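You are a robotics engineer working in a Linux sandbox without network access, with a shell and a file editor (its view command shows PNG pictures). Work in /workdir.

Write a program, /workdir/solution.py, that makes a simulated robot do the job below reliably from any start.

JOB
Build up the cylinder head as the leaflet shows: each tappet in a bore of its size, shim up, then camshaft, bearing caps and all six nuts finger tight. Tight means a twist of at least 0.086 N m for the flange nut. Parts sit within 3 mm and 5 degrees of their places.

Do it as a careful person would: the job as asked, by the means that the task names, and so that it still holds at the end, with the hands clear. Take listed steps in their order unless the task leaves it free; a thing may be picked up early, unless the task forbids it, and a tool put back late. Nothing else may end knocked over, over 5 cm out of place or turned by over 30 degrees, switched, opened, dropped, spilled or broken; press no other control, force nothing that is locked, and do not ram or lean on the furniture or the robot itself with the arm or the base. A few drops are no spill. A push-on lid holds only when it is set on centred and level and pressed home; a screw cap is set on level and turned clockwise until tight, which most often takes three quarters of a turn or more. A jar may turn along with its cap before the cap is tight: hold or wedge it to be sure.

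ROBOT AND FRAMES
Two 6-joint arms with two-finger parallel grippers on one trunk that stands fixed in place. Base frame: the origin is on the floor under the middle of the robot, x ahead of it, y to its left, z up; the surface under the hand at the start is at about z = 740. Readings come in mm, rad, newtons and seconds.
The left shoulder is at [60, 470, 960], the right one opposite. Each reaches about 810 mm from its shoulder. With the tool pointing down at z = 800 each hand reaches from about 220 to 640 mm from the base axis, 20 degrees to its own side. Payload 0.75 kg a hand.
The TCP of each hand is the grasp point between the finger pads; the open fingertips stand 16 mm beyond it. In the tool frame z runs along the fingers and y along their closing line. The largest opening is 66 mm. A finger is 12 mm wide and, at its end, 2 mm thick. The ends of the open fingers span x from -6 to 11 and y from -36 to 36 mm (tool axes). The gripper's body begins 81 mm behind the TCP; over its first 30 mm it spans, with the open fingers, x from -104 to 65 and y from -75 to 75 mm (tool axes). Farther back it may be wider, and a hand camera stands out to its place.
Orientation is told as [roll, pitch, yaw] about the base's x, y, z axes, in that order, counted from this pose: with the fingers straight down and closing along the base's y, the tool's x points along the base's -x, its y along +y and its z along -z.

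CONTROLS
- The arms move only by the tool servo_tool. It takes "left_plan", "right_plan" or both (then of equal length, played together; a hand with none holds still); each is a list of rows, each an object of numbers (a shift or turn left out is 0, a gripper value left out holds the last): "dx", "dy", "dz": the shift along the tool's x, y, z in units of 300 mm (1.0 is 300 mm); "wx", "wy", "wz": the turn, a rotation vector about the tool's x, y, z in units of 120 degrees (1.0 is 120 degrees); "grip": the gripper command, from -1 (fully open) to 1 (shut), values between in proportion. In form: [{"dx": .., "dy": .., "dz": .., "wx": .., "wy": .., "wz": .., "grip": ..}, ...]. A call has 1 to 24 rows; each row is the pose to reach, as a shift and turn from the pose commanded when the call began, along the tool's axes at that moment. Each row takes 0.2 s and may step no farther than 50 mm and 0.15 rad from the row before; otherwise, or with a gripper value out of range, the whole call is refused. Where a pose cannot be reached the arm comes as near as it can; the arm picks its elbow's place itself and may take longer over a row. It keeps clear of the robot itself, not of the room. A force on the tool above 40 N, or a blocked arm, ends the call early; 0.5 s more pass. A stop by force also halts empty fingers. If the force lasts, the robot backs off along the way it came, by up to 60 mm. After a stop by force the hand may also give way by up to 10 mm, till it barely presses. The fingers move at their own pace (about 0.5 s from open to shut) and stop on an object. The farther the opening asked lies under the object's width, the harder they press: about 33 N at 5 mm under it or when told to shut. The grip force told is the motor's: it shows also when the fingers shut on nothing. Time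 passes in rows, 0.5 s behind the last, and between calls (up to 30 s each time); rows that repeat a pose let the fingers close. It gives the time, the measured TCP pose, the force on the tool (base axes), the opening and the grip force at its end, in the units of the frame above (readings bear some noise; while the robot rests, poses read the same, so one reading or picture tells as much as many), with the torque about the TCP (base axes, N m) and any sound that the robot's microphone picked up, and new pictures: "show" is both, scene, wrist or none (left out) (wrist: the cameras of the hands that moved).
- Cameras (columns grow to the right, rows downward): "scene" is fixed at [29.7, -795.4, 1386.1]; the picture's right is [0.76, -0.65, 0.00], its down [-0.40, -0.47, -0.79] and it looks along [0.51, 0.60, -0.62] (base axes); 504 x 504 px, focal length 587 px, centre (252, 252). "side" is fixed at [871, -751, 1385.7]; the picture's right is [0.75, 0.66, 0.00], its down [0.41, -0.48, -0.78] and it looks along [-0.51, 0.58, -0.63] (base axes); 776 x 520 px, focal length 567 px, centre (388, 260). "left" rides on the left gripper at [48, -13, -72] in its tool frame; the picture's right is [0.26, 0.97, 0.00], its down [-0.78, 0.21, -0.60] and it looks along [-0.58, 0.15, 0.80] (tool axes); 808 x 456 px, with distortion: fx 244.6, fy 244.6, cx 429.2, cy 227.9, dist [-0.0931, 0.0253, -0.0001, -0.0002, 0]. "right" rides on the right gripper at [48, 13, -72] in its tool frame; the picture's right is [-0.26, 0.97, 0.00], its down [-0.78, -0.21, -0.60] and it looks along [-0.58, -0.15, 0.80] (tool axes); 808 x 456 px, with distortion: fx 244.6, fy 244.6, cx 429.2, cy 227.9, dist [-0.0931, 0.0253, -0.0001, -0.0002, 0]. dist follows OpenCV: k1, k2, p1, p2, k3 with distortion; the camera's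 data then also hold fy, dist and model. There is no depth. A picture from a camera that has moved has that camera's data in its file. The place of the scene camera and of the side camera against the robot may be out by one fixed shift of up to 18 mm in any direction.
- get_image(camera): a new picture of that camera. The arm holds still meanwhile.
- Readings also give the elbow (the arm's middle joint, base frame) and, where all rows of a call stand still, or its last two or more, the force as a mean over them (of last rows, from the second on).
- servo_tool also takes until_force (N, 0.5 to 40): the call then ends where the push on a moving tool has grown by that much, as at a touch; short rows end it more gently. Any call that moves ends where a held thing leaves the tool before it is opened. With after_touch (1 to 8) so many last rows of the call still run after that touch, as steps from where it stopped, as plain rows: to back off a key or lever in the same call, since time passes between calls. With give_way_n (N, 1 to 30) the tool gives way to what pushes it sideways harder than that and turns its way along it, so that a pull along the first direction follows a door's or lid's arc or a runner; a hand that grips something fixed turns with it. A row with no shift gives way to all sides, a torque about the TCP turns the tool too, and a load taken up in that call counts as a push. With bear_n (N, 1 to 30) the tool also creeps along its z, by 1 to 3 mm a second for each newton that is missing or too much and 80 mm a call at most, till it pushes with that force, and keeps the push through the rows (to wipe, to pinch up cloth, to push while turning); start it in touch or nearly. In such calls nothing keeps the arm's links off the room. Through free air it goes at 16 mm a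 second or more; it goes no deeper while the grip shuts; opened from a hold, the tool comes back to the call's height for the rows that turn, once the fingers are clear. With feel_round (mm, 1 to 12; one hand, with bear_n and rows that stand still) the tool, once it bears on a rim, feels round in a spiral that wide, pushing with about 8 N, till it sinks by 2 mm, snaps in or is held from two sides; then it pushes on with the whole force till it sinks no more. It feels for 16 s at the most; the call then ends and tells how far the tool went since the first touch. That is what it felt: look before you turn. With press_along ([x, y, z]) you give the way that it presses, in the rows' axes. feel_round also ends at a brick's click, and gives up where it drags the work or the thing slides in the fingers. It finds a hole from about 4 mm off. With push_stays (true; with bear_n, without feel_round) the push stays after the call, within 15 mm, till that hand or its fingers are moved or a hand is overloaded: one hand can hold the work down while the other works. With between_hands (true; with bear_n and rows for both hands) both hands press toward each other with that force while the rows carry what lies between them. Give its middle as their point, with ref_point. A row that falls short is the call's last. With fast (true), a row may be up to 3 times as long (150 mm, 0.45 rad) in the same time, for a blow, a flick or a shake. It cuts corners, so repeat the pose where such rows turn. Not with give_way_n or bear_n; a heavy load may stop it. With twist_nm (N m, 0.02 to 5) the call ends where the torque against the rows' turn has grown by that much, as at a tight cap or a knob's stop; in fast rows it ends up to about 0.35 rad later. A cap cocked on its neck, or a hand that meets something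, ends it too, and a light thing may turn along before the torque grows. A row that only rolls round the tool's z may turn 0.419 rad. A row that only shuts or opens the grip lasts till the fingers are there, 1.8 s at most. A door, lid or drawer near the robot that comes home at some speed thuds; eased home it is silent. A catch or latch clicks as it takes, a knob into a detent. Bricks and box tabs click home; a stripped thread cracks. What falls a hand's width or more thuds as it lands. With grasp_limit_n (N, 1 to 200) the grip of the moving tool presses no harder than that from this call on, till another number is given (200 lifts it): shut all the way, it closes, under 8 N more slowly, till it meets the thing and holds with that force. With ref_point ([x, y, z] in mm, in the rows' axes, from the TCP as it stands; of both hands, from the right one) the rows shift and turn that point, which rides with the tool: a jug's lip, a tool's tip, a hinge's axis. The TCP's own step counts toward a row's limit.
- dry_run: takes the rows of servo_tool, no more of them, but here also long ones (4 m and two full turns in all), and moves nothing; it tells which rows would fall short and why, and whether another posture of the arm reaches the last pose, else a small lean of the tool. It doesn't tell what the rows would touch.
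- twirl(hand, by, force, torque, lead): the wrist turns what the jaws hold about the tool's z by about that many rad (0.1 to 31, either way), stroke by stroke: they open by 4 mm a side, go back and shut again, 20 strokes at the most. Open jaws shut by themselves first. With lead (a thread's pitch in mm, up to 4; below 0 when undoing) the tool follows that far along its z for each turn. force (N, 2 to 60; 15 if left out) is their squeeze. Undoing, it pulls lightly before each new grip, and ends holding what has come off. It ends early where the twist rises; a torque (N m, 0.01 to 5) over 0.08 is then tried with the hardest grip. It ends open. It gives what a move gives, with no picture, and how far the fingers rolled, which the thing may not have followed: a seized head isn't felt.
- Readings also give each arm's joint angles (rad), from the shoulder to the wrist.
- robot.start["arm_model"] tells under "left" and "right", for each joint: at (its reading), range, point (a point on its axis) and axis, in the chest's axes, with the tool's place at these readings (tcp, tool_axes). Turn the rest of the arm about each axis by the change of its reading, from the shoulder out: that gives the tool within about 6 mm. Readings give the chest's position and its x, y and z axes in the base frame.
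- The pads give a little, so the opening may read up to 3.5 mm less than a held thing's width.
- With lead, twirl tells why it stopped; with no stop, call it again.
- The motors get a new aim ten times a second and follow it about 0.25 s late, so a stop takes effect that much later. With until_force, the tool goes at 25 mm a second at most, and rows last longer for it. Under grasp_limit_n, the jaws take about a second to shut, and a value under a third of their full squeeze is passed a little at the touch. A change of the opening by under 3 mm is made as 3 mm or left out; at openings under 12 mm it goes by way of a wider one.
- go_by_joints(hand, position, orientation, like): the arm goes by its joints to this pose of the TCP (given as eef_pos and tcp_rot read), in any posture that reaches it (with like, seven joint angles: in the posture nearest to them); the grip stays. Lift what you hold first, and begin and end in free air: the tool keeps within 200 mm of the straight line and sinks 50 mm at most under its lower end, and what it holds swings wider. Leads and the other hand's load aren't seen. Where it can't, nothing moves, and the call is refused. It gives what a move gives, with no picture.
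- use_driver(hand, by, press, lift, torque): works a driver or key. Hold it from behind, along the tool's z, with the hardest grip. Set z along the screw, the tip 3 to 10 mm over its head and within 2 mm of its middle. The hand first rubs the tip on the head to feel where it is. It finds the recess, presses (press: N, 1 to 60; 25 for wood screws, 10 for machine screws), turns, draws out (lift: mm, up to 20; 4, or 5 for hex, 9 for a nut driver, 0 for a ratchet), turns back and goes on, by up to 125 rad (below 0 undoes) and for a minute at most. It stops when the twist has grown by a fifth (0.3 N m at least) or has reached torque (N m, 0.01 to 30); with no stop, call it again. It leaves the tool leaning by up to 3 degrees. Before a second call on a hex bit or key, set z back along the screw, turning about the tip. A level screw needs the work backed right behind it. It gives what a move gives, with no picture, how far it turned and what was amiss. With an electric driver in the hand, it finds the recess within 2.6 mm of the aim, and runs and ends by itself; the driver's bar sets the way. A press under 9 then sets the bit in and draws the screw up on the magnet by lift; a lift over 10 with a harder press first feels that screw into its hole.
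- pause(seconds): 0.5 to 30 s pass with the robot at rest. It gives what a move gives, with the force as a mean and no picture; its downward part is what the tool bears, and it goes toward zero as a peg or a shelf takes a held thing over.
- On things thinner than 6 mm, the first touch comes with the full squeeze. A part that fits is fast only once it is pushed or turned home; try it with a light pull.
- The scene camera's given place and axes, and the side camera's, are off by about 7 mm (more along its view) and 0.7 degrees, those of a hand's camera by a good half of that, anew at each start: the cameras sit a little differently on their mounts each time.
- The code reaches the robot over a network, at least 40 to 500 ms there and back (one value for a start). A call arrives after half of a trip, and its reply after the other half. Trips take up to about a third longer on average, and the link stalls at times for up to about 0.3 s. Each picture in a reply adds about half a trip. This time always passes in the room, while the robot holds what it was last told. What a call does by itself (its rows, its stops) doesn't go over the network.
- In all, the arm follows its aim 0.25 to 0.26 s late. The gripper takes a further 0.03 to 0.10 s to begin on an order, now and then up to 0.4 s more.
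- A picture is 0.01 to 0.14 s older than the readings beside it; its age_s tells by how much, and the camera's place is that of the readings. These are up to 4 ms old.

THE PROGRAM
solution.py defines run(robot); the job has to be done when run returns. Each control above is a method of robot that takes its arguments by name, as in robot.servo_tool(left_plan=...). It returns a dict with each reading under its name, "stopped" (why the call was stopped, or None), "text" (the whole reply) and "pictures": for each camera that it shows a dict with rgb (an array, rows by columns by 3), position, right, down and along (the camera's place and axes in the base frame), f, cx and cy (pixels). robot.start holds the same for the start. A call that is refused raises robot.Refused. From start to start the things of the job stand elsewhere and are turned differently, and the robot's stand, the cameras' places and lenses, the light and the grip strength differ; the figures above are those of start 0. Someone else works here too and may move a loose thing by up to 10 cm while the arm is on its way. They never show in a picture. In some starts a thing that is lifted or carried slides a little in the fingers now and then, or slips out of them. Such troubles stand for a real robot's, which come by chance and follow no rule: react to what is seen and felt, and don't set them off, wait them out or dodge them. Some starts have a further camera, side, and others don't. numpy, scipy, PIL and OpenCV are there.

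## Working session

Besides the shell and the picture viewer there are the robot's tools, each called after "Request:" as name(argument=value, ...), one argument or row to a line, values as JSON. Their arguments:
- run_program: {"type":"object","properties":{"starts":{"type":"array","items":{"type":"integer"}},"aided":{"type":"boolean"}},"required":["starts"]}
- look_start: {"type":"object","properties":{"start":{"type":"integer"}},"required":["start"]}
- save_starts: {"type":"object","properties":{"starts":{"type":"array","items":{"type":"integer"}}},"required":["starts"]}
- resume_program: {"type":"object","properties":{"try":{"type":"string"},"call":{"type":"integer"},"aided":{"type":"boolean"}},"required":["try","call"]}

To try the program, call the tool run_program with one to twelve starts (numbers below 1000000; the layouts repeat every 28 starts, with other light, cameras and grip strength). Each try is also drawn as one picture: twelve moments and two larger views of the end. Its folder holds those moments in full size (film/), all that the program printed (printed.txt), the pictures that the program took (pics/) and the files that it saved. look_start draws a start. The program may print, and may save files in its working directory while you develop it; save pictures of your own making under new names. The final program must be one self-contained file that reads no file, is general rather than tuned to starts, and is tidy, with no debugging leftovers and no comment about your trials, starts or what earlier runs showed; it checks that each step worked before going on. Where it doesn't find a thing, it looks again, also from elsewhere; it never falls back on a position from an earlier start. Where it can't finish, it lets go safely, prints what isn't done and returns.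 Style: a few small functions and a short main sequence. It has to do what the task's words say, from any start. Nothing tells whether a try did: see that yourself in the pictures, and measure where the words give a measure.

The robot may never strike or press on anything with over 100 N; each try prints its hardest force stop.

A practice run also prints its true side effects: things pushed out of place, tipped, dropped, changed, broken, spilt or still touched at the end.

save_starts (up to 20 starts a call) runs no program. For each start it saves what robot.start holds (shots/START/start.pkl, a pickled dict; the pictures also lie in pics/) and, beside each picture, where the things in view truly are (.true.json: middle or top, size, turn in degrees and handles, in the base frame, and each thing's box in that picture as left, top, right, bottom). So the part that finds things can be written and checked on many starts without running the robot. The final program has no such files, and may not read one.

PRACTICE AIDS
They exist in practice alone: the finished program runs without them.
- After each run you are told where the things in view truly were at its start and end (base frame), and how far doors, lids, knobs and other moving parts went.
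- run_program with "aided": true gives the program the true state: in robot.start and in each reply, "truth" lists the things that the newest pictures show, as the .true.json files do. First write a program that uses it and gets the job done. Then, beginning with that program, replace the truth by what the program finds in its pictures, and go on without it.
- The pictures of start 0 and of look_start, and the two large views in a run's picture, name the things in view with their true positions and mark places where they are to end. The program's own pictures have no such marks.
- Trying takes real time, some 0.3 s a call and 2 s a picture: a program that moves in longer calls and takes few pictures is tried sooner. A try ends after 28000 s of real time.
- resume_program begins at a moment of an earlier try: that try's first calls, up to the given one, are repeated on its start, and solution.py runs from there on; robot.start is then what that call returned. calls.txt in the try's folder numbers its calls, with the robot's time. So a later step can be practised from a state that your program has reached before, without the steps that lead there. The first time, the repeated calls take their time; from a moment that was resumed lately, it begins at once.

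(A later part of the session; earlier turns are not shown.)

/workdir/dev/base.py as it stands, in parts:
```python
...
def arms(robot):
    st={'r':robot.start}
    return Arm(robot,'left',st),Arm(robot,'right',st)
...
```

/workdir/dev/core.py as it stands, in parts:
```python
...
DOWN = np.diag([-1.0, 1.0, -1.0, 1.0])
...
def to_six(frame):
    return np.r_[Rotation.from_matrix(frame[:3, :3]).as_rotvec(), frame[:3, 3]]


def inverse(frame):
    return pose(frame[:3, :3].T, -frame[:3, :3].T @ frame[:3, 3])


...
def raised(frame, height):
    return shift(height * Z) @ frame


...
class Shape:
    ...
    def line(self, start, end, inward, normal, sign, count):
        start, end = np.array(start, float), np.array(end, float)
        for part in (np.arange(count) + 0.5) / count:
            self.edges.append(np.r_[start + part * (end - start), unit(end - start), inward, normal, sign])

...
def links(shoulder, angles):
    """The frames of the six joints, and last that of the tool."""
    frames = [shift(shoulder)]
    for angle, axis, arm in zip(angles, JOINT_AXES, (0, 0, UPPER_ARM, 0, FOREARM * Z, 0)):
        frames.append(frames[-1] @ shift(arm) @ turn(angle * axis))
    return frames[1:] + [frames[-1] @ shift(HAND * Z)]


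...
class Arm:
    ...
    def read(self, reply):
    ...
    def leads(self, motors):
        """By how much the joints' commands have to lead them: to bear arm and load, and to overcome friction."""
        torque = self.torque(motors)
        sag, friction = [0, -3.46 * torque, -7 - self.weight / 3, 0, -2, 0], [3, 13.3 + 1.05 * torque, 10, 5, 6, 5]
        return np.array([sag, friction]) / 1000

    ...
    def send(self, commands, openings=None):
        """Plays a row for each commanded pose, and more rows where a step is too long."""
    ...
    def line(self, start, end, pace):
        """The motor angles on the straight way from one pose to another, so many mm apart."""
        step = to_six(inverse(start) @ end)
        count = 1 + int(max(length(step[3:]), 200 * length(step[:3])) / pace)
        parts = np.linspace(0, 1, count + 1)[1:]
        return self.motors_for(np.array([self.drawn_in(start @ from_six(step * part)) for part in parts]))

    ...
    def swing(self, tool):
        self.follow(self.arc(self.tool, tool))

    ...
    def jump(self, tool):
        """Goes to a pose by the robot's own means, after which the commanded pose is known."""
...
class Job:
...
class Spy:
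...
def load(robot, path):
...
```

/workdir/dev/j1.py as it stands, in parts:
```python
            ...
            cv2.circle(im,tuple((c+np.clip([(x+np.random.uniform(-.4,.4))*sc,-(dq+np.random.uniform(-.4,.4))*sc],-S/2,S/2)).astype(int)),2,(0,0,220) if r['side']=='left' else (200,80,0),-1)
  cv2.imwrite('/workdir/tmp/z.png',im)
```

```bash
cd /workdir && cat dev/dbg.py dev/y2.py dev/y5.py dev/go.sh dev/res.sh dev/build.py dev/st.sh dev/tb.sh dev/br.sh dev/dt.sh dev/ed.py; ls runs | tail -20; ls /tmp/store
```

```text
import pickle as _pickle, time as _time, os as _os
np.set_printoptions(precision=2, suppress=True, linewidth=250)
_LOG = open("trace.txt", "w") if _os.path.exists("solution.py") and "runs" in _os.getcwd() else None
_STATE = dict(calls=0, t0=_time.time(), time=0, pics=0)
def _plain(x):
    if isinstance(x, (float, np.floating)): return round(float(x), 2)
    if isinstance(x, np.integer): return int(x)
    if isinstance(x, np.ndarray): return "[" + " ".join("%g" % round(float(v), 1) for v in x.ravel()) + "]"
    if isinstance(x, (tuple, list)): return type(x)(_plain(v) for v in x) if type(x) in (tuple, list) else x
    return x
def trace(*a, level=0):
    if _LOG:
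        print(f"[{_STATE['calls']} {_STATE['time']:.0f}s c{_time.process_time():.0f}]" + "  " * level, *[_plain(x) for x in a], file=_LOG, flush=True)
class Spy:
    def __init__(s, robot): s.robot, s.start, s.Refused, s.truth = robot, robot.start, robot.Refused, robot.start.get("truth")
    def __getattr__(s, name):
        if _STATE["calls"] > _STATE.get("last", 1e9) + 100: raise SystemExit("too many calls")
        def call(**kw):
            r = getattr(s.robot, name)(**kw); _STATE["calls"] += 1; _STATE["time"] = r.get("time", _STATE["time"])
            if r.get("truth"): s.truth = _STATE["truth"] = r["truth"]
            if r.get("pictures"): _STATE["pics"] = _STATE["calls"]
            if any("reach" in k for k in r): trace("!! reach", [k for k in r if "reach" in k])
            if r.get("stopped"): trace("!! stopped", r["stopped"])
            if "sound" in r.get("text", "") or "heard" in r.get("text", ""): trace("!! sound", [l for l in r["text"].split("\n") if "sound" in l or "heard" in l])
            return r
        return call
def deviation(a, b): return (to_six(inverse(a) @ b) * [57.3, 57.3, 57.3, 1, 1, 1]).round(1)
def tilt_of(h): return round(np.degrees(np.arctan2(-h.tool[2,0],-h.tool[2,2])))
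def versus(part):
    c = carried(part.frame, (part.kind.shape.low + part.kind.shape.high) / 2)
    t = [t for t in _STATE.get("truth") or [] if t["name"] == part.kind.name]
    if not t: return ""
    t = min(t, key=lambda t: length(t["centre"] - c))
    return "TRUE %s yaw %s tilt %s off %s" % (t["centre"], t["yaw"], t["tilt"], (c - t["centre"]).round(1))
def keep(tag, view, arm, job, part=None, match=None, **more):
    d = dict(tag=tag, call=_STATE["calls"], jpg=cv2.imencode(".png", view.rgb)[1], camera=view.camera, focal=view.focal, centre=view.centre, lens=view.lens,
             tool=arm.tool, opening=arm.opening, side=arm.side, head=job.scene.head, cradle=job.scene.cradle, parts=[(KINDS.index(p.kind) if 0 else p.kind.name, p.frame) for p in job.scene.parts],
             kind=part and part.kind.name, guess=part and part.frame, frame=match and match.frame, truth=_STATE.get("truth"), more=more)
    with open("views%02d.pkl" % (_STATE["calls"] // 150), "ab") as f: _pickle.dump(d, f)
def kept(folder, lo=0, hi=9999):
    import glob
    out = []
    for name in sorted(glob.glob(folder + "/views*.pkl")):
      with open(name, "rb") as f:
        while True:
            try: d = _pickle.load(f)
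            except EOFError: break
            if not lo <= d.get("call", 0) <= hi: continue
            v = View(dict(rgb=cv2.imdecode(d["jpg"], 1), f=d["focal"][0], fy=d["focal"][1], cx=d["centre"][0] + .5, cy=d["centre"][1] + .5, dist=d["lens"]), d["camera"])
            if "tool" in d: v.blinds = [(finger_shape(d["opening"]), d["tool"])]
            if "parts" in d: v.blinds += [(HEAD, d["head"])] + [(KIND[n].shape, F) for n, F in d["parts"]]
            v.info = d; out.append(v)
    return out
def drawn(view, items, k=1, box=None):
    im = cv2.resize(view.rgb[..., ::-1], None, fx=k, fy=k, interpolation=cv2.INTER_CUBIC)
    for shape, frame in items:
        for p in view.edges(shape, frame)[1]:
            cv2.circle(im, tuple((((p + .5) * k - .5) * 16).round().astype(int).tolist()), 12 if k < 2 else 20, (255, 0, 255), -1, cv2.LINE_AA, 4)
    if box is not None:
        c = np.clip(view.pixels(np.array(box[0], float)), box[1], view.size - box[1]); x0, y0 = ((c - box[1]) * k).astype(int); n = int(2 * box[1] * k)
        im = im[y0:y0 + n, x0:x0 + n].copy()
    return im
KIND = {k.name: k for k in KINDS}
def save(job, name):
    d = dict(arms=[{k: getattr(a, k) for k in ("offsets", "command", "mount", "astray")} for a in job.arms], head=job.scene.head, cradle=job.scene.cradle, job={k: getattr(job, k) for k in ("last_seen", "lost")}, firsts=[(k.name, f) for k, f in job.scene.first_places],
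             parts=[{**vars(p), "kind": p.kind.name, "seat": next((i for i, s in enumerate(SEATS) if s is p.seat), None)} for p in job.scene.parts], calls=_STATE["calls"])
    _pickle.dump(d, open("%s.pkl" % name, "wb")); trace("SAVED", name, _STATE["calls"])
def load(robot, path):
    d = _pickle.load(open(path, "rb"))
    robot.start.setdefault("pictures", {})
    for s in ("left", "right"): robot.start["pictures"].setdefault(s, dict(right=X, down=Y, along=Z, position=Z))
    job = Job(robot); arms = job.arms; _STATE["calls"] = d["calls"]
    for a, v in zip(arms, d["arms"]): vars(a).update(v)
    job.scene.head = d["head"]; job.scene.cradle = d["cradle"]; vars(job).update(d["job"]); job.scene.first_places = [(KIND[k], f) for k, f in d["firsts"]]
    for v in d["parts"]:
        p = Part(KIND[v["kind"]], v["frame"]); vars(p).update({**v, "kind": p.kind, "seat": None if v["seat"] is None else SEATS[v["seat"]]}); job.scene.parts.append(p)
    return job
def _troubled(job, trouble):
    _STATE["troubles"] = _STATE.get("troubles", 0) + 1
    r = job.arms[0].robot.get_image(camera="scene")
    if _STATE["troubles"] > _STATE.get("most", 12) or _STATE["calls"] > _STATE.get("last", 2000): raise SystemExit("too many troubles")
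Job.troubled = _troubled
def things(truth, name):
    return sorted({tuple(t["centre"]): t for t in truth if name in t["name"]}.values(), key=lambda t: t["centre"])
_STATE.update(most=10,last=1900)
def run(robot):
    robot=Spy(robot);job=Job(robot)
    for a in job.arms: a.jump(a.parking)
    a=job.arms[1];log=[]
    def rec(tag):
        r=a.reply;J=joint_rates(a.shoulder,a.motors,a.reading[:3,3]);tau=-J.T@np.r_[np.array(r['right_moment'])*1000,r['right_wrist_force']]/1000
        log.append((tag,a.motors.copy(),a.lag.copy(),tau,np.array(r['right_wrist_force']),np.array(r['right_moment'])))
    q=np.array([0.5,0.9,0.62,0.2,0.9,-0.5])
    T=links(a.shoulder,q)[-1];a.swing(raised(T,20));a.swing(T);rec('in')
    def cmd(lag,n=2): a.send([links(a.shoulder,a.motors+lag)[-1]]*n)
    cmd(a.leads(a.motors)[0]);rec('mid')
    for i in range(14): a.send([a.command]*2);rec('same2')
    for i in range(8): a.read(robot.pause(seconds=0.5));rec('pause')
    for i in range(8): a.send([a.command]*6);rec('same6')
    for i in range(8): a.send([a.command]);rec('same1')
    for j in (4,0,3,1):
        for s in ((1,1,1,1,-1,-1,-1,-1,1,-1,1,-1) if j!=1 else (1,)*10):
            sag,fr=a.leads(a.motors);lag=sag.copy();lag[j]+=s*(fr[j]+(.0015,.003,0,.005,.005)[j]);cmd(lag);rec('j%d%+d'%(j,s))
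    _pickle.dump(log,open('log.pkl','wb'))
cd /workdir; cat dev/lab.py dev/$1 > tmp/exp.py; python3 dev/build.py dev tmp/exp.py; python3 -m py_compile solution.py && echo built
# sh res.sh FOLDER STATE first last most calls [extra.py]
cat > /workdir/dev/y4.py <<F
_STATE.update(most=$5,last=$6)
def run(robot):
    robot=Spy(robot);job=load(robot,'/workdir/runs/$1/$2.pkl')
    try:
        for i in range($3,$4):
            job.persist(15,job.fill,SEATS[i]);save(job,'seat%d'%i)
    except (Trouble,SystemExit) as t: trace('END',t)
F
[ -n "$7" ] && cat /workdir/dev/$7 >> /workdir/dev/y4.py
sh /workdir/dev/go.sh y4.py; grep "SAVED $2 " /workdir/runs/$1/trace.txt
import sys,glob,re
# build.py final | dev [experiment.py]
mode=sys.argv[1]
src=''.join(open(f).read() for f in sorted(glob.glob('/workdir/src/[0-9]*.py')))
if mode=='final':
    src=''.join(l for l in src.splitlines(True) if not l.rstrip().endswith('#D'))
    src=re.sub(r'\n{4,}','\n\n\n',src).rstrip()+'\n'
    open('/workdir/solution.py','w').write(src)
else:
    src+='\n'+open('/workdir/dev/dbg.py').read()
    open('/workdir/dev/core.py','w').write(src)
    if len(sys.argv)>2: open('/workdir/solution.py','w').write(src+'\n'+open(sys.argv[2]).read())
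cd /workdir/runs; for d in $1*; do ls $d/views*.pkl >/dev/null 2>&1 && mkdir -p /tmp/store/$d && cp -u $d/*.pkl $d/trace.txt /tmp/store/$d/; done; du -sh /tmp/store
for d in /workdir/runs/$1*; do echo "== $(basename $d)"; grep -E "TROUBLE|SAVED|END|sound" $d/trace.txt | sed 's/^\[\([0-9]*\) [^]]*\]/\1/; s/stopped in row.*hand): //; s/; the commanded.*//; s/ (the readings.*//; s/TROUBLE the //; s/SAVED seat\([0-9]*\) .*/#\1/; s/SAVED found.*/#f/' | awk '/#/{printf "%s ",$2; next} {printf "[%s] ",$0} END{print ""}'; done
# brief trace: sh br.sh RUN from to [extra-exclude]
sh /workdir/dev/tr.sh $1 "^[0-9]* *(send|before|find_head|cross|centre|lower |cradle|locate|in hand|head |shut|mount|offsets|SAVED|grasp|found${4:+|$4})" 400 | awk -v a=${2:-0} -v b=${3:-99999} '$1>=a && $1<=b' | sed 's/TRUE \[\([^]]*\)\] yaw [^ ]* tilt \([^ ]*\) off.*/T[\1] \2/; s/\.0\([],]\)/\1/g; s/stopped in row.*hand): //; s/; the commanded.*//' | cut -c1-120
# detailed trace: sh dt.sh RUN from to [exclude]
sh /workdir/dev/tr.sh $1 "${4:-xxxx}" 400 | awk -v a=$2 -v b=$3 '$1>=a && $1<=b' | sed 's/  */ /g; s/send \(.\)[a-z]* /\1/; s/\.0\([],]\)/\1/g; s/stopped in row.*hand): //; s/; the commanded.*//; s/, / /g' | cut -c1-135
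def sub(f,a,b):
    import glob
    f=glob.glob('/workdir/src/%s_*.py'%f)[0] if isinstance(f,int) else f
    s=open(f).read(); assert s.count(a)==1,(f,s.count(a),a); open(f,'w').write(s.replace(a,b))
def cut(f,start,end,b):
    import glob
    f=glob.glob('/workdir/src/%s_*.py'%f)[0] if isinstance(f,int) else f
    s=open(f).read(); assert s.count(start)==1,(f,s.count(start),start); i=s.index(start); j=s.index(end,i+1) if end else len(s); open(f,'w').write(s[:i]+b+s[j:])
024_start1
024_start21
024_start23
024_start4
024_start9
025_start1
026_start1
026_start21
026_start23
026_start25
026_start4
026_start9
027_start1
028_start29
028_start32
028_start39
028_start40
028_start47
028_start49
029_start39
009_start17
009_start19
009_start7
012_start0
012_start24
012_start27
013_start24
015_start24
016_start24
021_start24
024_start4
025_start1
026_start1
026_start21
026_start23
026_start25
026_start4
026_start9
027_start1
028_start29
028_start32
028_start39
028_start40
028_start47
028_start49
```

```bash
cd /workdir && cat > tmp/a.py <<'E'
from core import *
import pickle
L=pickle.load(open('/workdir/runs/029_start39/log.pkl','rb'))
sh=np.array([60,-470,960.])
prev=None
for t,q,lag,tau,F,M in L:
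    dq=(q-prev)*1000 if prev is not None else 0*q
    prev=q
    if t.startswith('same') or t=='pause':
        if np.abs(dq).max()<0.3: continue
    print('%-6s'%t,'dq',' '.join('%5.1f'%v for v in dq),'| lag',' '.join('%5.1f'%v for v in lag*1000),'| tau',' '.join('%5.2f'%v for v in tau))
E
dev/py ../tmp/a.py; head -c 1500 runs/029_start39/calls.txt
```

```text
in     dq   0.0   0.0   0.0   0.0   0.0  -0.0 | lag  -1.7 -64.2   9.4   0.0 -14.5   0.5 | tau  0.40  0.78  2.83 -0.00  2.71 -0.00
mid    dq  -0.5 -10.9  12.6  -2.6  -5.9  -1.6 | lag   0.5 -22.5 -19.6   2.6   3.9   1.6 | tau -0.18 -1.63 -2.06  0.03 -1.39 -0.02
pause  dq   0.0   0.0  -0.4  -0.1   0.4   0.1 | lag   0.5 -22.5 -19.2   2.7   3.5   1.5 | tau -0.76 -1.80 -2.04 -0.07 -1.32 -0.01
same6  dq  -0.7  -0.6  -4.7   1.0   2.2  -1.2 | lag   1.2 -21.9 -14.5   1.7   1.3   2.7 | tau  0.43 -1.30 -2.12  0.21 -1.60  0.01
j4+1   dq   1.3   1.9   8.7  -3.2   2.4   5.0 | lag  -1.3 -35.2 -15.7   3.2   6.6  -5.0 | tau  0.27  0.85  2.31 -0.03  2.06  0.02
j4+1   dq  -0.0  -1.0   3.1  -3.3  12.2  -0.0 | lag   0.0 -32.3 -10.1   3.3  -3.2   0.0 | tau -0.01 -1.23 -1.43  0.10 -0.90  0.03
j4+1   dq  -0.5   3.9   2.2  -1.8   5.8   0.9 | lag   0.5 -37.1  -9.2   1.8   3.2  -0.9 | tau  0.48  0.30  1.30  0.05  1.30  0.02
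j4+1   dq   0.0  -0.8   4.6  -2.3   5.3   0.1 | lag  -0.0 -32.4 -11.6   2.3   3.7  -0.1 | tau  0.08 -0.46 -0.08  0.08  0.20  0.05
j4-1   dq  -0.1  -1.2   8.0   2.7 -15.4  -3.7 | lag   0.1 -32.1 -15.0  -2.7   2.4   3.7 | tau  0.13  0.33  0.76 -0.00  0.62 -0.00
j4-1   dq   0.2  -1.2  -6.2  -0.5  -0.9  -0.3 | lag  -0.2 -32.0  -0.8   0.5 -12.1   0.3 | tau -0.83 -1.93 -2.17 -0.05 -1.38 -0.01
j4-1   dq  -0.3   0.3  -6.9  -1.5  -0.2  -1.2 | lag   0.3 -33.6  -0.1   1.5 -12.8   1.2 | tau  0.30 -1.15 -1.77  0.14 -1.36  0.01
j4-1   dq   0.8   0.6   1.4   0.4 -14.9  -1.7 | lag  -0.8 -33.9  -8.4  -0.4   1.9   1.7 | tau  0.30  1.10  2.21 -0.00  1.80  0.01
j4+1   dq  -0.4   1.3   7.0  -0.9   3.7  -0.8 | lag   0.4 -34.6 -14.0   0.9   5.3   0.8 | tau  0.45  0.47  1.49 -0.02  1.38 -0.04
j4-1   dq   0.3  -0.2   0.6  -0.9 -12.6  -0.3 | lag  -0.3 -33.0  -7.6   0.9  -0.4   0.3 | tau  0.27  1.21  2.28  0.03  1.81  0.04
j4+1   dq   0.2   0.2  -1.0  -2.4   7.6   0.4 | lag  -0.2 -33.5  -6.0   2.4   1.4  -0.4 | tau  0.12  0.47  1.13  0.00  1.07  0.03
j4-1   dq  -0.8  -1.5   3.3   1.2  -4.2  -3.5 | lag   0.8 -31.8 -10.3  -1.2  -8.8   3.5 | tau  0.00 -1.95 -2.06  0.05 -1.28 -0.04
j0+1   dq   3.0   2.7  10.7  -2.7  -9.3   0.3 | lag   1.5 -36.0 -17.7   2.7   7.3  -0.3 | tau  0.58  1.01  2.46  0.00  2.07 -0.00
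j0+1   dq   2.5   0.8   5.5  -2.0  -4.6   2.7 | lag   2.0 -34.1 -12.5   2.0   2.6  -2.7 | tau  0.85  0.68  2.01  0.07  1.74  0.00
j0+1   dq   1.9   1.9   4.4  -0.6  -6.5   1.0 | lag   2.6 -35.2 -11.4   0.6   4.5  -1.0 | tau  0.25  0.42  1.89 -0.06  1.70 -0.00
j0+1   dq   3.0  -1.3   6.9  -1.0  -8.4   1.0 | lag   1.5 -32.0 -13.9   1.0   6.4  -1.0 | tau  0.72  0.36  1.83  0.02  1.67 -0.05
j0-1   dq  -3.6   1.1  -2.3   4.8   2.5  -6.4 | lag  -0.9 -34.5  -4.7  -4.8  -4.5   6.4 | tau  0.21  0.29  0.94  0.03  0.79  0.03
j0-1   dq  -2.5  -2.9   6.6   1.1  -5.7  -1.2 | lag  -2.0 -30.4 -13.6  -1.1   3.7   1.2 | tau -0.20  0.03  0.53 -0.06  0.49 -0.01
j0-1   dq  -3.1   0.5  -1.9   2.3   2.0  -3.6 | lag  -1.4 -33.8  -5.1  -2.3  -4.0   3.6 | tau -0.50 -0.50 -0.19 -0.06  0.01  0.00
j0-1   dq  -2.7   0.6  -1.1   2.1   1.0  -3.3 | lag  -1.8 -33.9  -5.9  -2.1  -3.0   3.3 | tau  0.44 -1.24 -0.89  0.18 -0.32 -0.01
j0+1   dq   4.1  -0.7   1.6  -3.2  -1.7   5.0 | lag   0.4 -32.6  -8.6   3.2  -0.3  -5.0 | tau  0.39 -0.26  0.34  0.05  0.44 -0.00
j0-1   dq  -2.4   1.9  -3.6   1.8   2.1  -2.7 | lag  -2.1 -35.2  -3.4  -1.8  -4.1   2.7 | tau  0.16 -0.88 -0.57  0.12 -0.16  0.00
j0+1   dq   2.0  -1.3   2.5  -1.4  -1.5   2.2 | lag   2.5 -32.0  -9.5   1.4  -0.5  -2.2 | tau  0.63  0.75  1.36  0.02  1.01 -0.02
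j0-1   dq  -3.6   0.1  -0.6   2.9   1.1  -4.5 | lag  -0.9 -33.4  -6.4  -2.9  -3.1   4.5 | tau  0.06 -0.76 -0.25  0.08  0.09  0.02
j3+1   dq   0.7  -4.3  -5.7   2.9   4.3   3.0 | lag  -0.7 -29.0  -1.3   7.1  -6.3  -3.0 | tau  0.06 -1.02 -1.90  0.20 -1.45  0.08
j3+1   dq  -0.6   3.6  -9.7   4.3   9.8  -0.2 | lag   0.6 -36.9   2.7   5.7 -11.8   0.2 | tau  0.13 -0.31  0.42  0.04  0.54  0.02
j3+1   dq   0.0   0.0   0.0   0.0   0.0   0.0 | lag   0.0 -33.3  -7.0  10.0  -2.0   0.0 | tau -0.11 -0.49  0.04 -0.01  0.26 -0.00
j3+1   dq   0.0   0.0   0.0   0.0   0.0   0.0 | lag   0.0 -33.3  -7.0  10.0  -2.0   0.0 | tau  0.42  0.40  0.59  0.10  0.42  0.06
j3-1   dq  -0.2  -0.5   0.7  -5.5  -0.1  -1.0 | lag   0.2 -32.8  -7.7  -4.5  -1.9   1.0 | tau  0.24 -0.28  0.91 -0.03  1.07 -0.02
j3-1   dq   0.1   0.3  -1.9 -10.0  -0.5   0.9 | lag  -0.1 -33.6  -5.1   0.0  -1.5  -0.9 | tau  0.29  0.71  1.44 -0.04  1.19 -0.02
j3-1   dq  -1.0   1.4  -3.4  -4.9   3.1  -2.7 | lag   1.0 -34.8  -3.6  -5.1  -5.1   2.7 | tau  0.53  0.56  1.21 -0.01  1.00 -0.05
j3-1   dq   1.3  -2.8   6.0 -10.2  -4.9   4.2 | lag  -1.3 -30.5 -13.0   0.2   2.9  -4.2 | tau  0.06  0.11  0.99 -0.10  0.96 -0.04
j3+1   dq   0.0   0.0   0.0   0.0   0.0   0.0 | lag   0.0 -33.3  -7.0  10.0  -2.0  -0.0 | tau  0.21 -0.65 -0.18  0.09  0.11 -0.01
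j3-1   dq  -0.6   2.5  -4.9  -6.1   3.3  -0.8 | lag   0.6 -35.8  -2.1  -3.9  -5.3   0.8 | tau  0.71  0.29  1.16  0.04  1.07 -0.06
j3+1   dq   0.2  -4.0 -11.6   2.1   9.3   2.4 | lag  -0.2 -29.4   4.6   7.9 -11.3  -2.4 | tau -0.24 -1.15 -2.12  0.10 -1.67  0.06
j3-1   dq  -0.1   3.4  -4.7  -6.1   4.5  -0.4 | lag   0.1 -36.7  -2.3  -3.9  -6.5   0.4 | tau  0.50  0.63  2.01 -0.01  1.79 -0.05
j1+1   dq  -0.3  -0.1   6.6   1.9  -4.7  -1.7 | lag   0.3  -6.8 -13.6  -1.9   2.7   1.7 | tau -1.01  0.30 -0.74 -0.17 -0.94  0.03
j1+1   dq  -0.2   5.7  -4.3  -0.2   4.2  -0.6 | lag   0.2 -12.6  -2.7   0.2  -6.2   0.6 | tau -0.61 -1.54 -2.85 -0.07 -2.25 -0.04
j1+1   dq   0.5   0.8   6.5  -0.1  -4.9   0.6 | lag  -0.5  -7.7 -13.5   0.1   2.9  -0.6 | tau  0.01  1.48  1.44 -0.10  0.74 -0.01
j1+1   dq   0.2  -0.3  11.9  -0.3 -11.8   0.4 | lag  -0.2  -6.6 -18.9   0.3   9.8  -0.4 | tau  0.28  1.85  1.66 -0.03  0.81 -0.03
j1+1   dq  -0.3   0.6  12.1   0.7 -10.7  -2.8 | lag   0.3  -7.5 -19.1  -0.7   8.7   2.8 | tau -0.02  1.38  1.37 -0.05  0.70 -0.00
j1+1   dq  -0.7   4.3  -2.0   1.3   4.6  -3.8 | lag   0.7 -11.2  -5.0  -1.3  -6.6   3.8 | tau  0.12 -1.11 -2.68  0.10 -2.22 -0.02
j1+1   dq   0.8   3.5   2.1  -2.5  -3.9   3.4 | lag  -0.8 -10.4  -9.1   2.5   1.9  -3.4 | tau  0.19  1.26  1.37  0.01  0.78  0.06
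j1+1   dq   0.0   6.9  -6.1  -1.8   4.9  -1.0 | lag  -0.0 -13.9  -0.9   1.8  -6.9   1.0 | tau -0.55 -1.33 -2.81 -0.03 -2.28 -0.01
j1+1   dq  -0.1   0.6  -1.5  -0.1   0.9   0.1 | lag   0.1  -7.6  -5.5   0.1  -2.9  -0.1 | tau -0.17  0.49 -0.45 -0.02 -0.77  0.04
j1+1   dq   0.0   0.0   0.3   0.0  -0.3  -0.1 | lag  -0.0  -7.0  -7.3  -0.0  -1.7   0.1 | tau  0.21  1.09 -0.04  0.03 -0.59  0.02
1 2.7 s go_by_joints
2 4.3 s go_by_joints
3 9.2 s servo_tool
4 10.0 s servo_tool
5 11.0 s servo_tool
6 12.0 s servo_tool
7 13.0 s servo_tool
8 14.0 s servo_tool
9 15.0 s servo_tool
10 16.0 s servo_tool
11 17.0 s servo_tool
12 18.0 s servo_tool
13 19.0 s servo_tool
14 20.0 s servo_tool
15 21.0 s servo_tool
16 22.0 s servo_tool
17 23.0 s servo_tool
18 24.0 s servo_tool
19 25.0 s servo_tool
20 26.1 s pause
21 27.1 s pause
22 28.2 s pause
23 29.3 s pause
24 30.4 s pause
25 31.5 s pause
26 32.6 s pause
27 33.6 s pause
28 35.5 s servo_tool
29 37.2 s servo_tool
30 39.1 s servo_tool
31 40.9 s servo_tool
32 42.7 s servo_tool
33 44.5 s servo_tool
34 46.2 s servo_tool
35 48.0 s servo_tool
36 48.8 s servo_tool
37 49.6 s servo_tool
38 50.4 s servo_tool
39 51.2 s servo_tool
40 52.0 s servo_tool
41 52.8 s servo_tool
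42 53.6 s servo_tool
43 54.4 s servo_tool
44 55.4 s servo_tool
45 56.4 s servo_tool
46 57.4 s servo_tool
47 58.4 s servo_tool
48 59.4 s servo_tool
49 60.4 s servo_tool
50 61.4 s servo_tool
51 62.4 s servo_tool
52 63.6 s servo_tool
53 64.6 s servo_tool
54 65.6 s servo_tool
55 66.6 s servo_tool
56 67.6 s servo_tool
57 68.6 s servo_tool
58 69.6 s servo_tool
59 70.6 s servo_tool
60 71.6 s servo_tool
61 72.6 s servo_tool
62 73.6 s servo_tool
63 74.6 s servo_tool
64 75.6 s servo_tool
65 76.6 s servo_tool
66 77.6 s servo_tool
67 78.6 s servo_tool
68 79.6 s servo_tool
69 80.6 s servo_tool
70 81.6 s servo_tool
71 82.6 s servo_tool
72 83.6 s servo_tool
73 84.6 s servo_tool
74 85.6 s servo
```

```bash
cd /workdir && cat > dev/y5.py <<'E'
def run(robot):
    robot=Spy(robot);job=Job(robot)
    for a in job.arms: a.jump(a.parking)
    a=job.arms[1];log=[]
    def rec(tag):
        r=a.reply
        log.append(dict(tag=tag,q=a.motors.copy(),cmd=a.command.copy(),lag=a.lag.copy(),reading=a.reading.copy(),r={k:v for k,v in r.items() if k not in('pictures','truth')}))
    rng=np.random.default_rng(1)
    for q in (np.array([0.5,0.9,0.62,0.2,0.9,-0.5]),np.array([0.5,0.45,1.5,0.2,0.9,-0.5])):
        T=links(a.shoulder,q)[-1];a.swing(raised(T,20));a.swing(T);rec('in')
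        c=a.motors+a.leads(a.motors)[0]
        def cmd(c,n=2): a.send([links(a.shoulder,c)[-1]]*n)
        cmd(c);rec('mid')
        for j,st,n in ((0,.001,10),(4,.002,10),(3,.002,10),(2,.002,12)):
            for s in [1]*n+[-1]*(2*n)+[1]*n:
                c[j]+=s*st;cmd(c);rec('j%d%+d'%(j,s))
        for i in range(20):
            c[1]+=.002;cmd(c);rec('j1+1')
    _pickle.dump(log,open('log.pkl','wb'))
E
sh dev/go.sh y5.py; cat > tmp/a.py <<'E'
from core import *
sh=np.array([60,-470,960.])
for q in (np.array([0.5,0.9,0.62,0.2,0.9,-0.5]),np.array([0.5,0.45,1.5,0.2,0.9,-0.5])): print(links(sh,q)[-1][:3,3])
E
dev/py ../tmp/a.py
```

```text
built
[ 662.43 -105.46  968.18]
[ 502.66 -192.74  904.71]
```

Request:
run_program(
  starts=[39],
)

```text
start 39: the program ran to its end; ended at 393 s after 384 calls; force stops 0; side effects: none; picture: runs/030_start39/film.png
truly, at the start (base frame, mm): large tappet middle [531.0, 259.0, 757.0], turned -71.0 degrees; small tappet middle [554.0, 193.0, 757.0], turned -71.0 degrees; large tappet middle [496.0, 173.0, 757.0], turned -71.0 degrees; small tappet middle [590.0, 279.0, 757.0], turned -71.0 degrees; large tappet middle [473.0, 239.0, 757.0], turned -71.0 degrees; small tappet middle [613.0, 213.0, 757.0], turned -71.0 degrees; camshaft middle [458.0, -117.0, 780.0], turned -91.0 degrees; bearing cap middle [628.0, -371.0, 754.0], turned -98.0 degrees; bearing cap middle [620.0, -429.0, 754.0], turned -98.0 degrees; bearing cap middle [612.0, -486.0, 754.0], turned -98.0 degrees; flange nut middle [550.0, -361.0, 750.0], turned -98.0 degrees; flange nut middle [504.0, -355.0, 750.0], turned -98.0 degrees; flange nut middle [542.0, -418.0, 750.0], turned -98.0 degrees; flange nut middle [496.0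, -412.0, 750.0], turned -98.0 degrees; flange nut middle [534.0, -476.0, 750.0], turned -98.0 degrees; flange nut middle [488.0, -469.0, 750.0], turned -98.0 degrees
truly, at the end (base frame, mm): large tappet middle [531.0, 259.0, 757.0], turned -71.0 degrees; small tappet middle [554.0, 193.0, 757.0], turned -71.0 degrees; large tappet middle [496.0, 173.0, 757.0], turned -71.0 degrees; small tappet middle [590.0, 279.0, 757.0], turned -71.0 degrees; large tappet middle [473.0, 239.0, 757.0], turned -71.0 degrees; small tappet middle [613.0, 213.0, 757.0], turned -71.0 degrees; camshaft middle [458.0, -117.0, 780.0], turned -91.0 degrees; bearing cap middle [628.0, -371.0, 754.0], turned -98.0 degrees; bearing cap middle [620.0, -429.0, 754.0], turned -98.0 degrees; bearing cap middle [612.0, -486.0, 754.0], turned -98.0 degrees; flange nut middle [550.0, -361.0, 750.0], turned -98.0 degrees; flange nut middle [504.0, -355.0, 750.0], turned -98.0 degrees; flange nut middle [542.0, -418.0, 750.0], turned -98.0 degrees; flange nut middle [496.0, -412.0, 750.0], turned -98.0 degrees; flange nut middle [534.0, -476.0, 750.0], turned -98.0 degrees; flange nut middle [488.0, -469.0, 750.0], turned -98.0 degrees
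```

```bash
cd /workdir && cp runs/030_start39/log.pkl /tmp/store/log030.pkl; cat > tmp/a.py <<'E'
from core import *
import pickle
L=pickle.load(open('/tmp/store/log030.pkl','rb'))
print(L[3]['r'])
sh=np.array([60,-470,960.])
f=lambda v,p='%5.1f':' '.join(p%x for x in v)
q0=L[1]['q'];c0=L[1]['q']+L[1]['lag']
J=lambda d:np.delete(d['r']['right_joint angles'],2)
j0=J(L[1])
print(q0,j0)
for d in L[1:44]:
    print('%-5s'%d['tag'],'c',f((d['q']+d['lag']-c0)*1000,'%3.0f'),'|ik',f((d['q']-q0)*1000),'|ja',f((J(d)-j0)*1000,'%3.0f'))
E
dev/py ../tmp/a.py
```

```text
{'stopped': None, 'text': "time: 13.0\nleft_eef_pos: [332.0, 428.6, 1029.5]\nleft_tcp_rot: [-0.002, -0.342, 0.004]\nleft_wrist_force: [4.7, -0.4, 2.2]\nleft_moment: [-0.06, 0.18, 0.05]\nleft_grip_width: 66.0\nleft_finger_force: 0.1\nleft_joint angles: [0.199, -0.49, 0.0, 2.178, -0.073, 1.119, 0.222]\nleft_elbow: [-26.9, 488.1, 1253.1]\nright_eef_pos: [661.9, -105.3, 966.0]\nright_tcp_rot: [-0.183, -0.722, 1.004]\nright_wrist_force: [0.6, 0.4, -1.2]\nright_moment: [0.0, -0.04, 0.0]\nright_grip_width: 66.0\nright_finger_force: 0.0\nright_joint angles: [0.501, 0.901, 0.0, 0.625, 0.197, 0.897, -0.499]\nright_elbow: [298.9, -338.9, 1100.0]\nright joints allow a turn about the tool's z of: [3.491, -2.443]\nchest position: [-0.1, 0.1, 959.9]\nchest axes: [[1.0, 0.0, 0.0], [0.0, 1.0, 0.0], [0.0, 0.0, 1.0]]", 'time': 13.0, 'left_eef_pos': [332.0, 428.6, 1029.5], 'left_tcp_rot': [-0.002, -0.342, 0.004], 'left_wrist_force': [4.7, -0.4, 2.2], 'left_moment': [-0.06, 0.18, 0.05], 'left_grip_width': 66.0, 'left_finger_force': 0.1, 'left_joint angles': [0.199, -0.49, 0.0, 2.178, -0.073, 1.119, 0.222], 'left_elbow': [-26.9, 488.1, 1253.1], 'right_eef_pos': [661.9, -105.3, 966.0], 'right_tcp_rot': [-0.183, -0.722, 1.004], 'right_wrist_force':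 [0.6, 0.4, -1.2], 'right_moment': [0.0, -0.04, 0.0], 'right_grip_width': 66.0, 'right_finger_force': 0.0, 'right_joint angles': [0.501, 0.901, 0.0, 0.625, 0.197, 0.897, -0.499], 'right_elbow': [298.9, -338.9, 1100.0], "right joints allow a turn about the tool's z of": [3.491, -2.443], 'chest position': [-0.1, 0.1, 959.9], 'chest axes': [[1.0, 0.0, 0.0], [0.0, 1.0, 0.0], [0.0, 0.0, 1.0]]}
[ 0.5   0.9   0.62  0.2   0.9  -0.5 ] [ 0.5   0.9   0.63  0.2   0.9  -0.5 ]
mid   c   0   0   0   0   0   0 |ik   0.0   0.0   0.0   0.0   0.0   0.0 |ja   0   0   0   0   0   0
j0+1  c   1  -0   0   0  -0  -0 |ik   0.0   0.0   0.0   0.0   0.0   0.0 |ja   0   0   0   0   0   0
j0+1  c   2   0  -0   0   0   0 |ik   0.0   0.0   0.0   0.0   0.0   0.0 |ja   0   0  -2   0   0   0
j0+1  c   3  -0   0   0  -0  -0 |ik   0.0   0.0   0.0   0.0   0.0   0.0 |ja   0   0  -2   0   0   0
j0+1  c   4  -0   0  -0   0   0 |ik   2.0  -2.1   3.8   1.6  -2.8   2.1 |ja   3   0   0   0   0   3
j0+1  c   5   0  -0  -0   0   0 |ik   2.2  -1.7   3.1   1.4  -2.5   2.3 |ja   3   0  -2   0   2   3
j0+1  c   6  -0   0  -0   0   0 |ik   3.8  -0.3   9.8   0.5  -5.5   2.0 |ja   5   0   5   0  -2   3
j0+1  c   7   0   0  -0  -0   0 |ik   4.8   2.1  -2.5  -0.5  -0.1  -1.2 |ja   5   0   0   0   0  -2
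j0+1  c   8  -0   0  -0   0   0 |ik   5.9  -0.9   5.3   1.0  -3.2  -2.3 |ja   7   0   1   0   0  -2
j0+1  c   9  -0   0   0   0  -0 |ik   5.9  -1.4   4.8   1.4  -1.6  -0.9 |ja   7   0   1   0   2   0
j0+1  c  10  -0   0   0   0   0 |ik   9.3  -0.5   2.1  -2.0   1.3   2.9 |ja   9   0   0  -2   2   2
j0-1  c   9  -0   0   0   0  -0 |ik   9.3  -0.5   2.1  -2.0   1.3   2.9 |ja   9   0   0  -2   4   2
j0-1  c   8  -0   0  -0   0   0 |ik   9.0  -2.5   5.8  -0.3  -2.0   1.8 |ja   9  -2   0  -2   2   2
j0-1  c   7   0   0  -0  -0   0 |ik   8.9  -2.9   6.2  -0.2  -2.0   1.6 |ja   9  -2   0  -2   2   2
j0-1  c   6  -0   0  -0   0   0 |ik   8.9  -2.9   6.2  -0.2  -2.0   1.6 |ja   9  -2   0  -2   2   2
j0-1  c   5   0  -0  -0   0   0 |ik   7.3  -3.9  -2.9  -0.4   2.5   1.5 |ja   7  -2  -9  -2   7   2
j0-1  c   4  -0   0  -0   0   0 |ik   5.9  -2.0  -7.3   0.4   5.1   0.3 |ja   5  -2 -13   0   9   0
j0-1  c   3  -0   0   0  -0  -0 |ik   4.1  -2.0  -6.9   2.0   5.1  -2.0 |ja   5  -2 -11   2   9  -2
j0-1  c   2   0  -0   0   0   0 |ik   2.3  -0.1 -11.2   3.1   7.8  -3.6 |ja   3  -2 -11   4   9  -4
j0-1  c   1  -0   0   0  -0  -0 |ik   2.4  -2.9  -8.2  -6.2   6.4   4.0 |ja   3  -2 -13  -7   9   5
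j0-1  c   0   0   0   0   0   0 |ik   2.4  -1.1 -12.1  -6.5   8.4   4.5 |ja   3  -2 -14  -7  11   5
j0-1  c  -1  -0   0   0   0   0 |ik   2.4  -1.1 -12.1  -6.5   8.4   4.5 |ja   3  -2 -14  -7  11   5
j0-1  c  -2  -0   0   0   0   0 |ik   1.7  -2.7  -9.2  -9.6   5.9   7.2 |ja   2  -2 -14  -7  11   5
j0-1  c  -3  -0   0   0   0   0 |ik   1.7  -2.7  -9.2  -9.6   5.9   7.2 |ja   2  -2 -14  -7  11   5
j0-1  c  -4  -0   0   0   0   0 |ik  -0.3  -2.3 -10.3  -8.0   7.0   4.8 |ja   0  -2 -14  -5  11   3
j0-1  c  -5  -0   0  -0  -0   0 |ik  -2.1  -2.5 -13.3  -7.1  10.4   3.4 |ja  -2  -4 -14  -5  12   2
j0-1  c  -6  -0   0  -0   0   0 |ik  -3.6  -1.5 -16.6  -3.9  14.0   0.7 |ja  -4  -4 -16  -5  12   2
j0-1  c  -7  -0   0   0  -0  -0 |ik  -4.8  -3.6 -11.9  -2.6  11.7  -1.4 |ja  -4  -4 -16  -3  12   0
j0-1  c  -8  -0   0   0   0   0 |ik  -5.8  -3.4 -12.3  -1.8  12.1  -2.6 |ja  -5  -4 -16  -2  14  -2
j0-1  c  -9  -0   0   0  -0  -0 |ik  -6.6  -1.7 -15.6  -1.4  13.7  -3.2 |ja  -7  -4 -14  -2  14  -4
j0-1  c -10   0   0   0  -0   0 |ik  -6.8  -8.2 -29.4  -3.8  21.9   4.8 |ja  -7  -7 -37  -5  28   5
j0+1  c  -9  -0   0   0  -0  -0 |ik  -6.8  -8.2 -29.4  -3.8  21.9   4.8 |ja  -7  -7 -37  -5  28   5
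j0+1  c  -8  -0   0   0   0   0 |ik  -7.2  -0.5 -16.6   1.3  11.3   0.6 |ja  -7  -2 -16   0  12   0
j0+1  c  -7  -0   0   0  -0  -0 |ik  -6.2  -5.8  -2.9   0.2   2.4   2.1 |ja  -7  -2 -14   2  11   0
j0+1  c  -6  -0   0  -0   0   0 |ik  -6.2  -6.4  -1.6   0.2   1.8   2.1 |ja  -7  -4 -13   2   9   0
j0+1  c  -5  -0   0  -0  -0   0 |ik  -6.6  -4.6  -4.1  -1.3   3.7   1.0 |ja  -7  -2 -13  -2  11   2
j0+1  c  -4  -0   0   0   0   0 |ik  -5.9  -3.5  -6.9  -3.9   6.4   1.5 |ja  -5  -2 -13  -3  11   2
j0+1  c  -3  -0   0   0   0   0 |ik  -4.3  -4.8 -10.8  -6.1   6.4   4.9 |ja  -5  -4 -18  -5  12   5
j0+1  c  -2  -0   0   0   0   0 |ik  -3.6  -2.8 -13.0  -4.9   9.4   3.5 |ja  -4  -2 -18  -5  12   5
j0+1  c  -1  -0   0   0   0   0 |ik  -1.8  -2.9  -4.0  -6.8   4.4   5.4 |ja  -2  -2  -9  -7   9   5
j0+1  c   0   0   0   0   0   0 |ik  -2.0  -3.3  -3.3  -6.6   4.1   5.1 |ja  -2  -2  -9  -7   9   7
j4+1  c   0   0   0   0   2   0 |ik  -0.7  -2.2   3.4  -3.3   0.6   0.8 |ja   0  -2  -2  -5   4   3
j4+1  c   0   0   0   0   4   0 |ik  -0.5  -3.3   5.5   1.0  -1.0  -2.3 |ja   0   0  -2   0   4  -2
```

```bash
cd /workdir && cat > tmp/a.py <<'E'
from core import *
import pickle
L=pickle.load(open('/tmp/store/log030.pkl','rb'))
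sh=np.array([60,-470,960.])
J=lambda d:np.radians(np.round(np.degrees(np.delete(d['r']['right_joint angles'],2)),1))
n=len(L)//2
rows=[]
for part in (L[1:n],L[n+1:]):
    c=np.array([d['q']+d['lag'] for d in part]);q=np.array([J(d) for d in part]);k=np.array([d['q'] for d in part])
    P=np.array([d['reading'][:3,3] for d in part]);C=np.array([d['cmd'][:3,3] for d in part])
    F=np.array([d['r']['right_wrist_force'] for d in part]);M=np.array([d['r']['right_moment'] for d in part])
    E=np.array([to_six(inverse(links(sh,J(d))[-1])@d['reading']) for d in part]);print('reading-fk mean',E.mean(0)*[1e3,1e3,1e3,1,1,1],'sd',E.std(0)*[1e3,1e3,1e3,1,1,1])
    R=links(sh,q[0])[0][:3,:3]
    panels=[[(c[:,j]-c[0,j])*1000,(q[:,j]-q[0,j])*1000] for j in range(6)]+[[(C-C[0])@R[:,i]*3,(P-P[0])@R[:,i]*3] for i in range(3)]+[list((F@R).T*3)]
    im=np.full((100*len(panels),4*len(part)+20,3),255,np.uint8)
    for i,p in enumerate(panels):
        y0=100*i+50
        for g in (-40,-20,0,20,40): cv2.line(im,(0,y0+g),(im.shape[1],y0+g),(225,225,225) if g else (170,170,170))
        for s,col in zip(p,((0,0,255),(255,0,0),(0,150,0))):
            cv2.polylines(im,[np.c_[10+4*np.arange(len(s)),y0-s].astype(np.int32)],False,col,1,cv2.LINE_AA)
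        cv2.putText(im,'q0 q1 q2 q3 q4 q5 rad*3 tan*3 z*3 F*3'.split()[i],(2,y0-30),0,.45,(0,0,0))
    rows.append(im)
cv2.imwrite('/workdir/tmp/z.png',np.hstack(rows))
E
dev/py ../tmp/a.py
```

```text
reading-fk mean [-0.16 -0.74  0.68 -0.1   0.12 -0.03] sd [0.98 0.99 0.79 0.34 0.29 0.31]
reading-fk mean [ 0.1  -1.2   0.8  -0.14  0.02 -0.23] sd [0.83 0.94 1.01 0.24 0.3  0.23]
```

View /workdir/tmp/z.png

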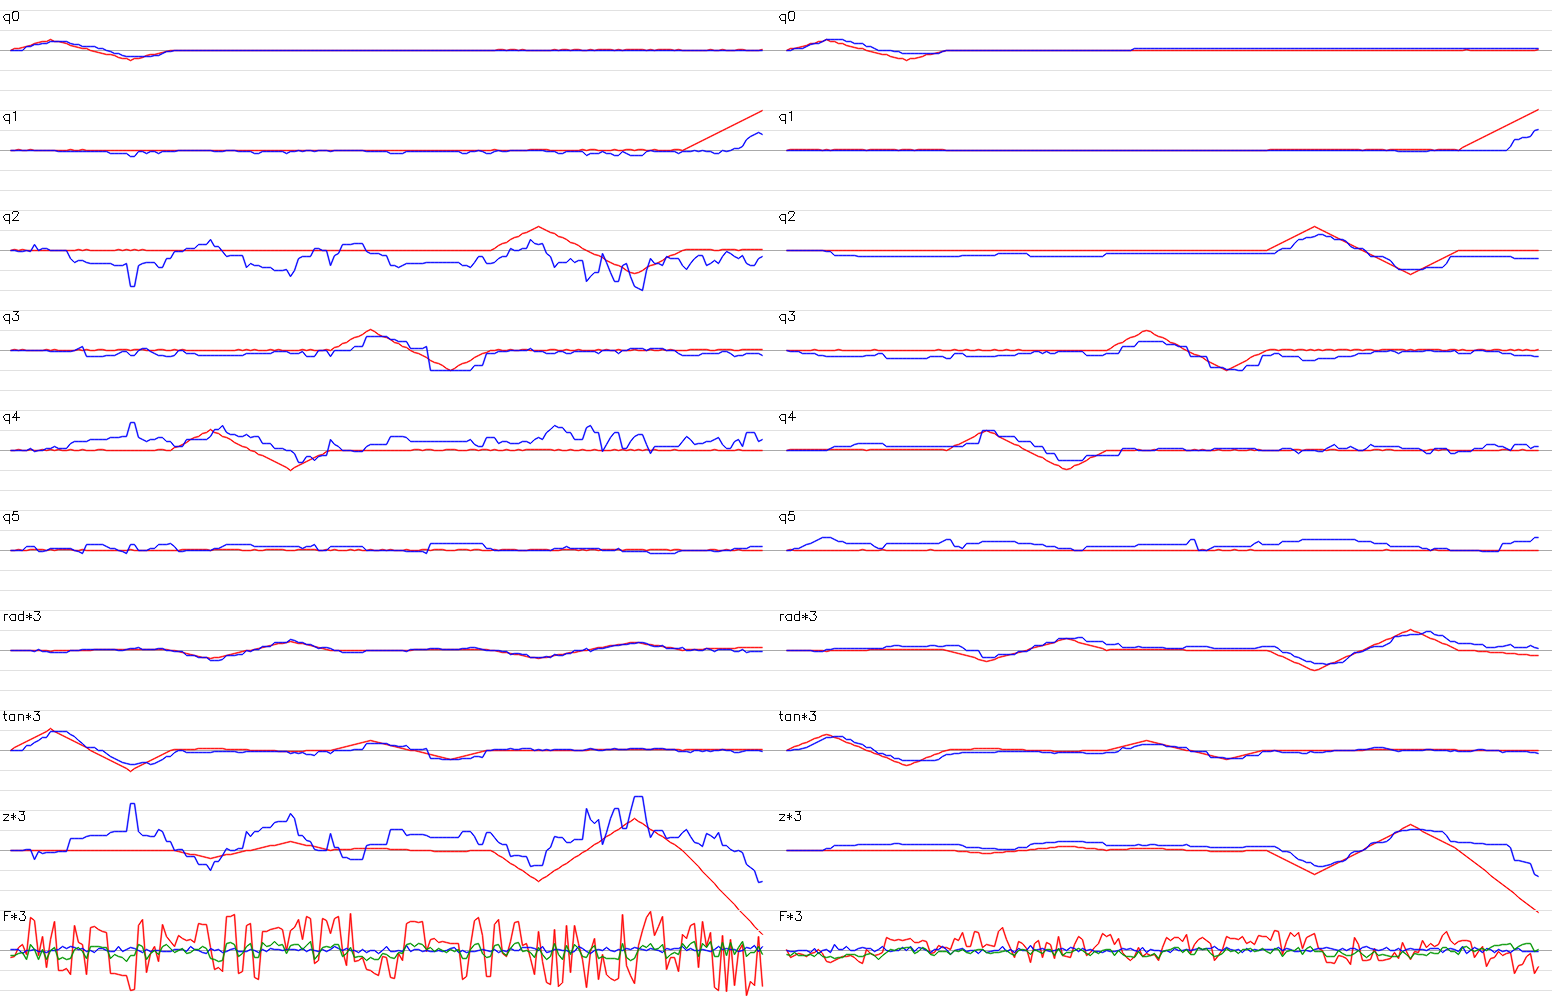

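```bash
cd /workdir && cat > dev/y5.py <<'E'
def run(robot):
    robot=Spy(robot);job=Job(robot)
    for a in job.arms: a.jump(a.parking)
    a=job.arms[1];log=[]
    def rec(tag):
        r=a.reply
        log.append(dict(tag=tag,q=a.motors.copy(),cmd=a.command.copy(),lag=a.lag.copy(),reading=a.reading.copy(),r={k:v for k,v in r.items() if k not in('pictures','truth')},t=_time.time()))
    def cmd(c):
        target=links(a.shoulder,c)[-1]
        angles = Rotation.from_matrix((target @ DOWN)[:3, :3]).as_euler("xyz")
        like = np.insert(c * np.where([1, 0, 0, 1, 0, 1], -a.way, 1), 2, 0)
        try: a.read(robot.go_by_joints(hand=a.side, position=target[:3, 3].tolist(), orientation=angles.tolist(), like=like.tolist()));a.command=target
        except robot.Refused as e: print('refused',e)
    for q in (np.array([0.5,0.9,0.62,0.2,0.9,-0.5]),np.array([0.5,0.45,1.5,0.2,0.9,-0.5])):
        T=links(a.shoulder,q)[-1];a.swing(raised(T,20));a.swing(T);rec('in')
        c=a.motors+a.leads(a.motors)[0]
        cmd(c);rec('mid')
        for j,st,n in ((0,.001,6),(4,.002,6),(3,.002,6),(2,.002,8)):
            for s in [1]*n+[-1]*(2*n)+[1]*n:
                c[j]+=s*st;cmd(c);rec('j%d%+d'%(j,s))
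        for i in range(20):
            c[1]+=.002;cmd(c);rec('j1+1')
    print(a.reply['text'])
    _pickle.dump(log,open('log.pkl','wb'))
E
sh dev/go.sh y5.py; cp tmp/a.py dev/j2.py; sed -i "s#'/tmp/store/log030.pkl'#__import__('sys').argv[1]#" dev/j2.py
```

```text
built
```

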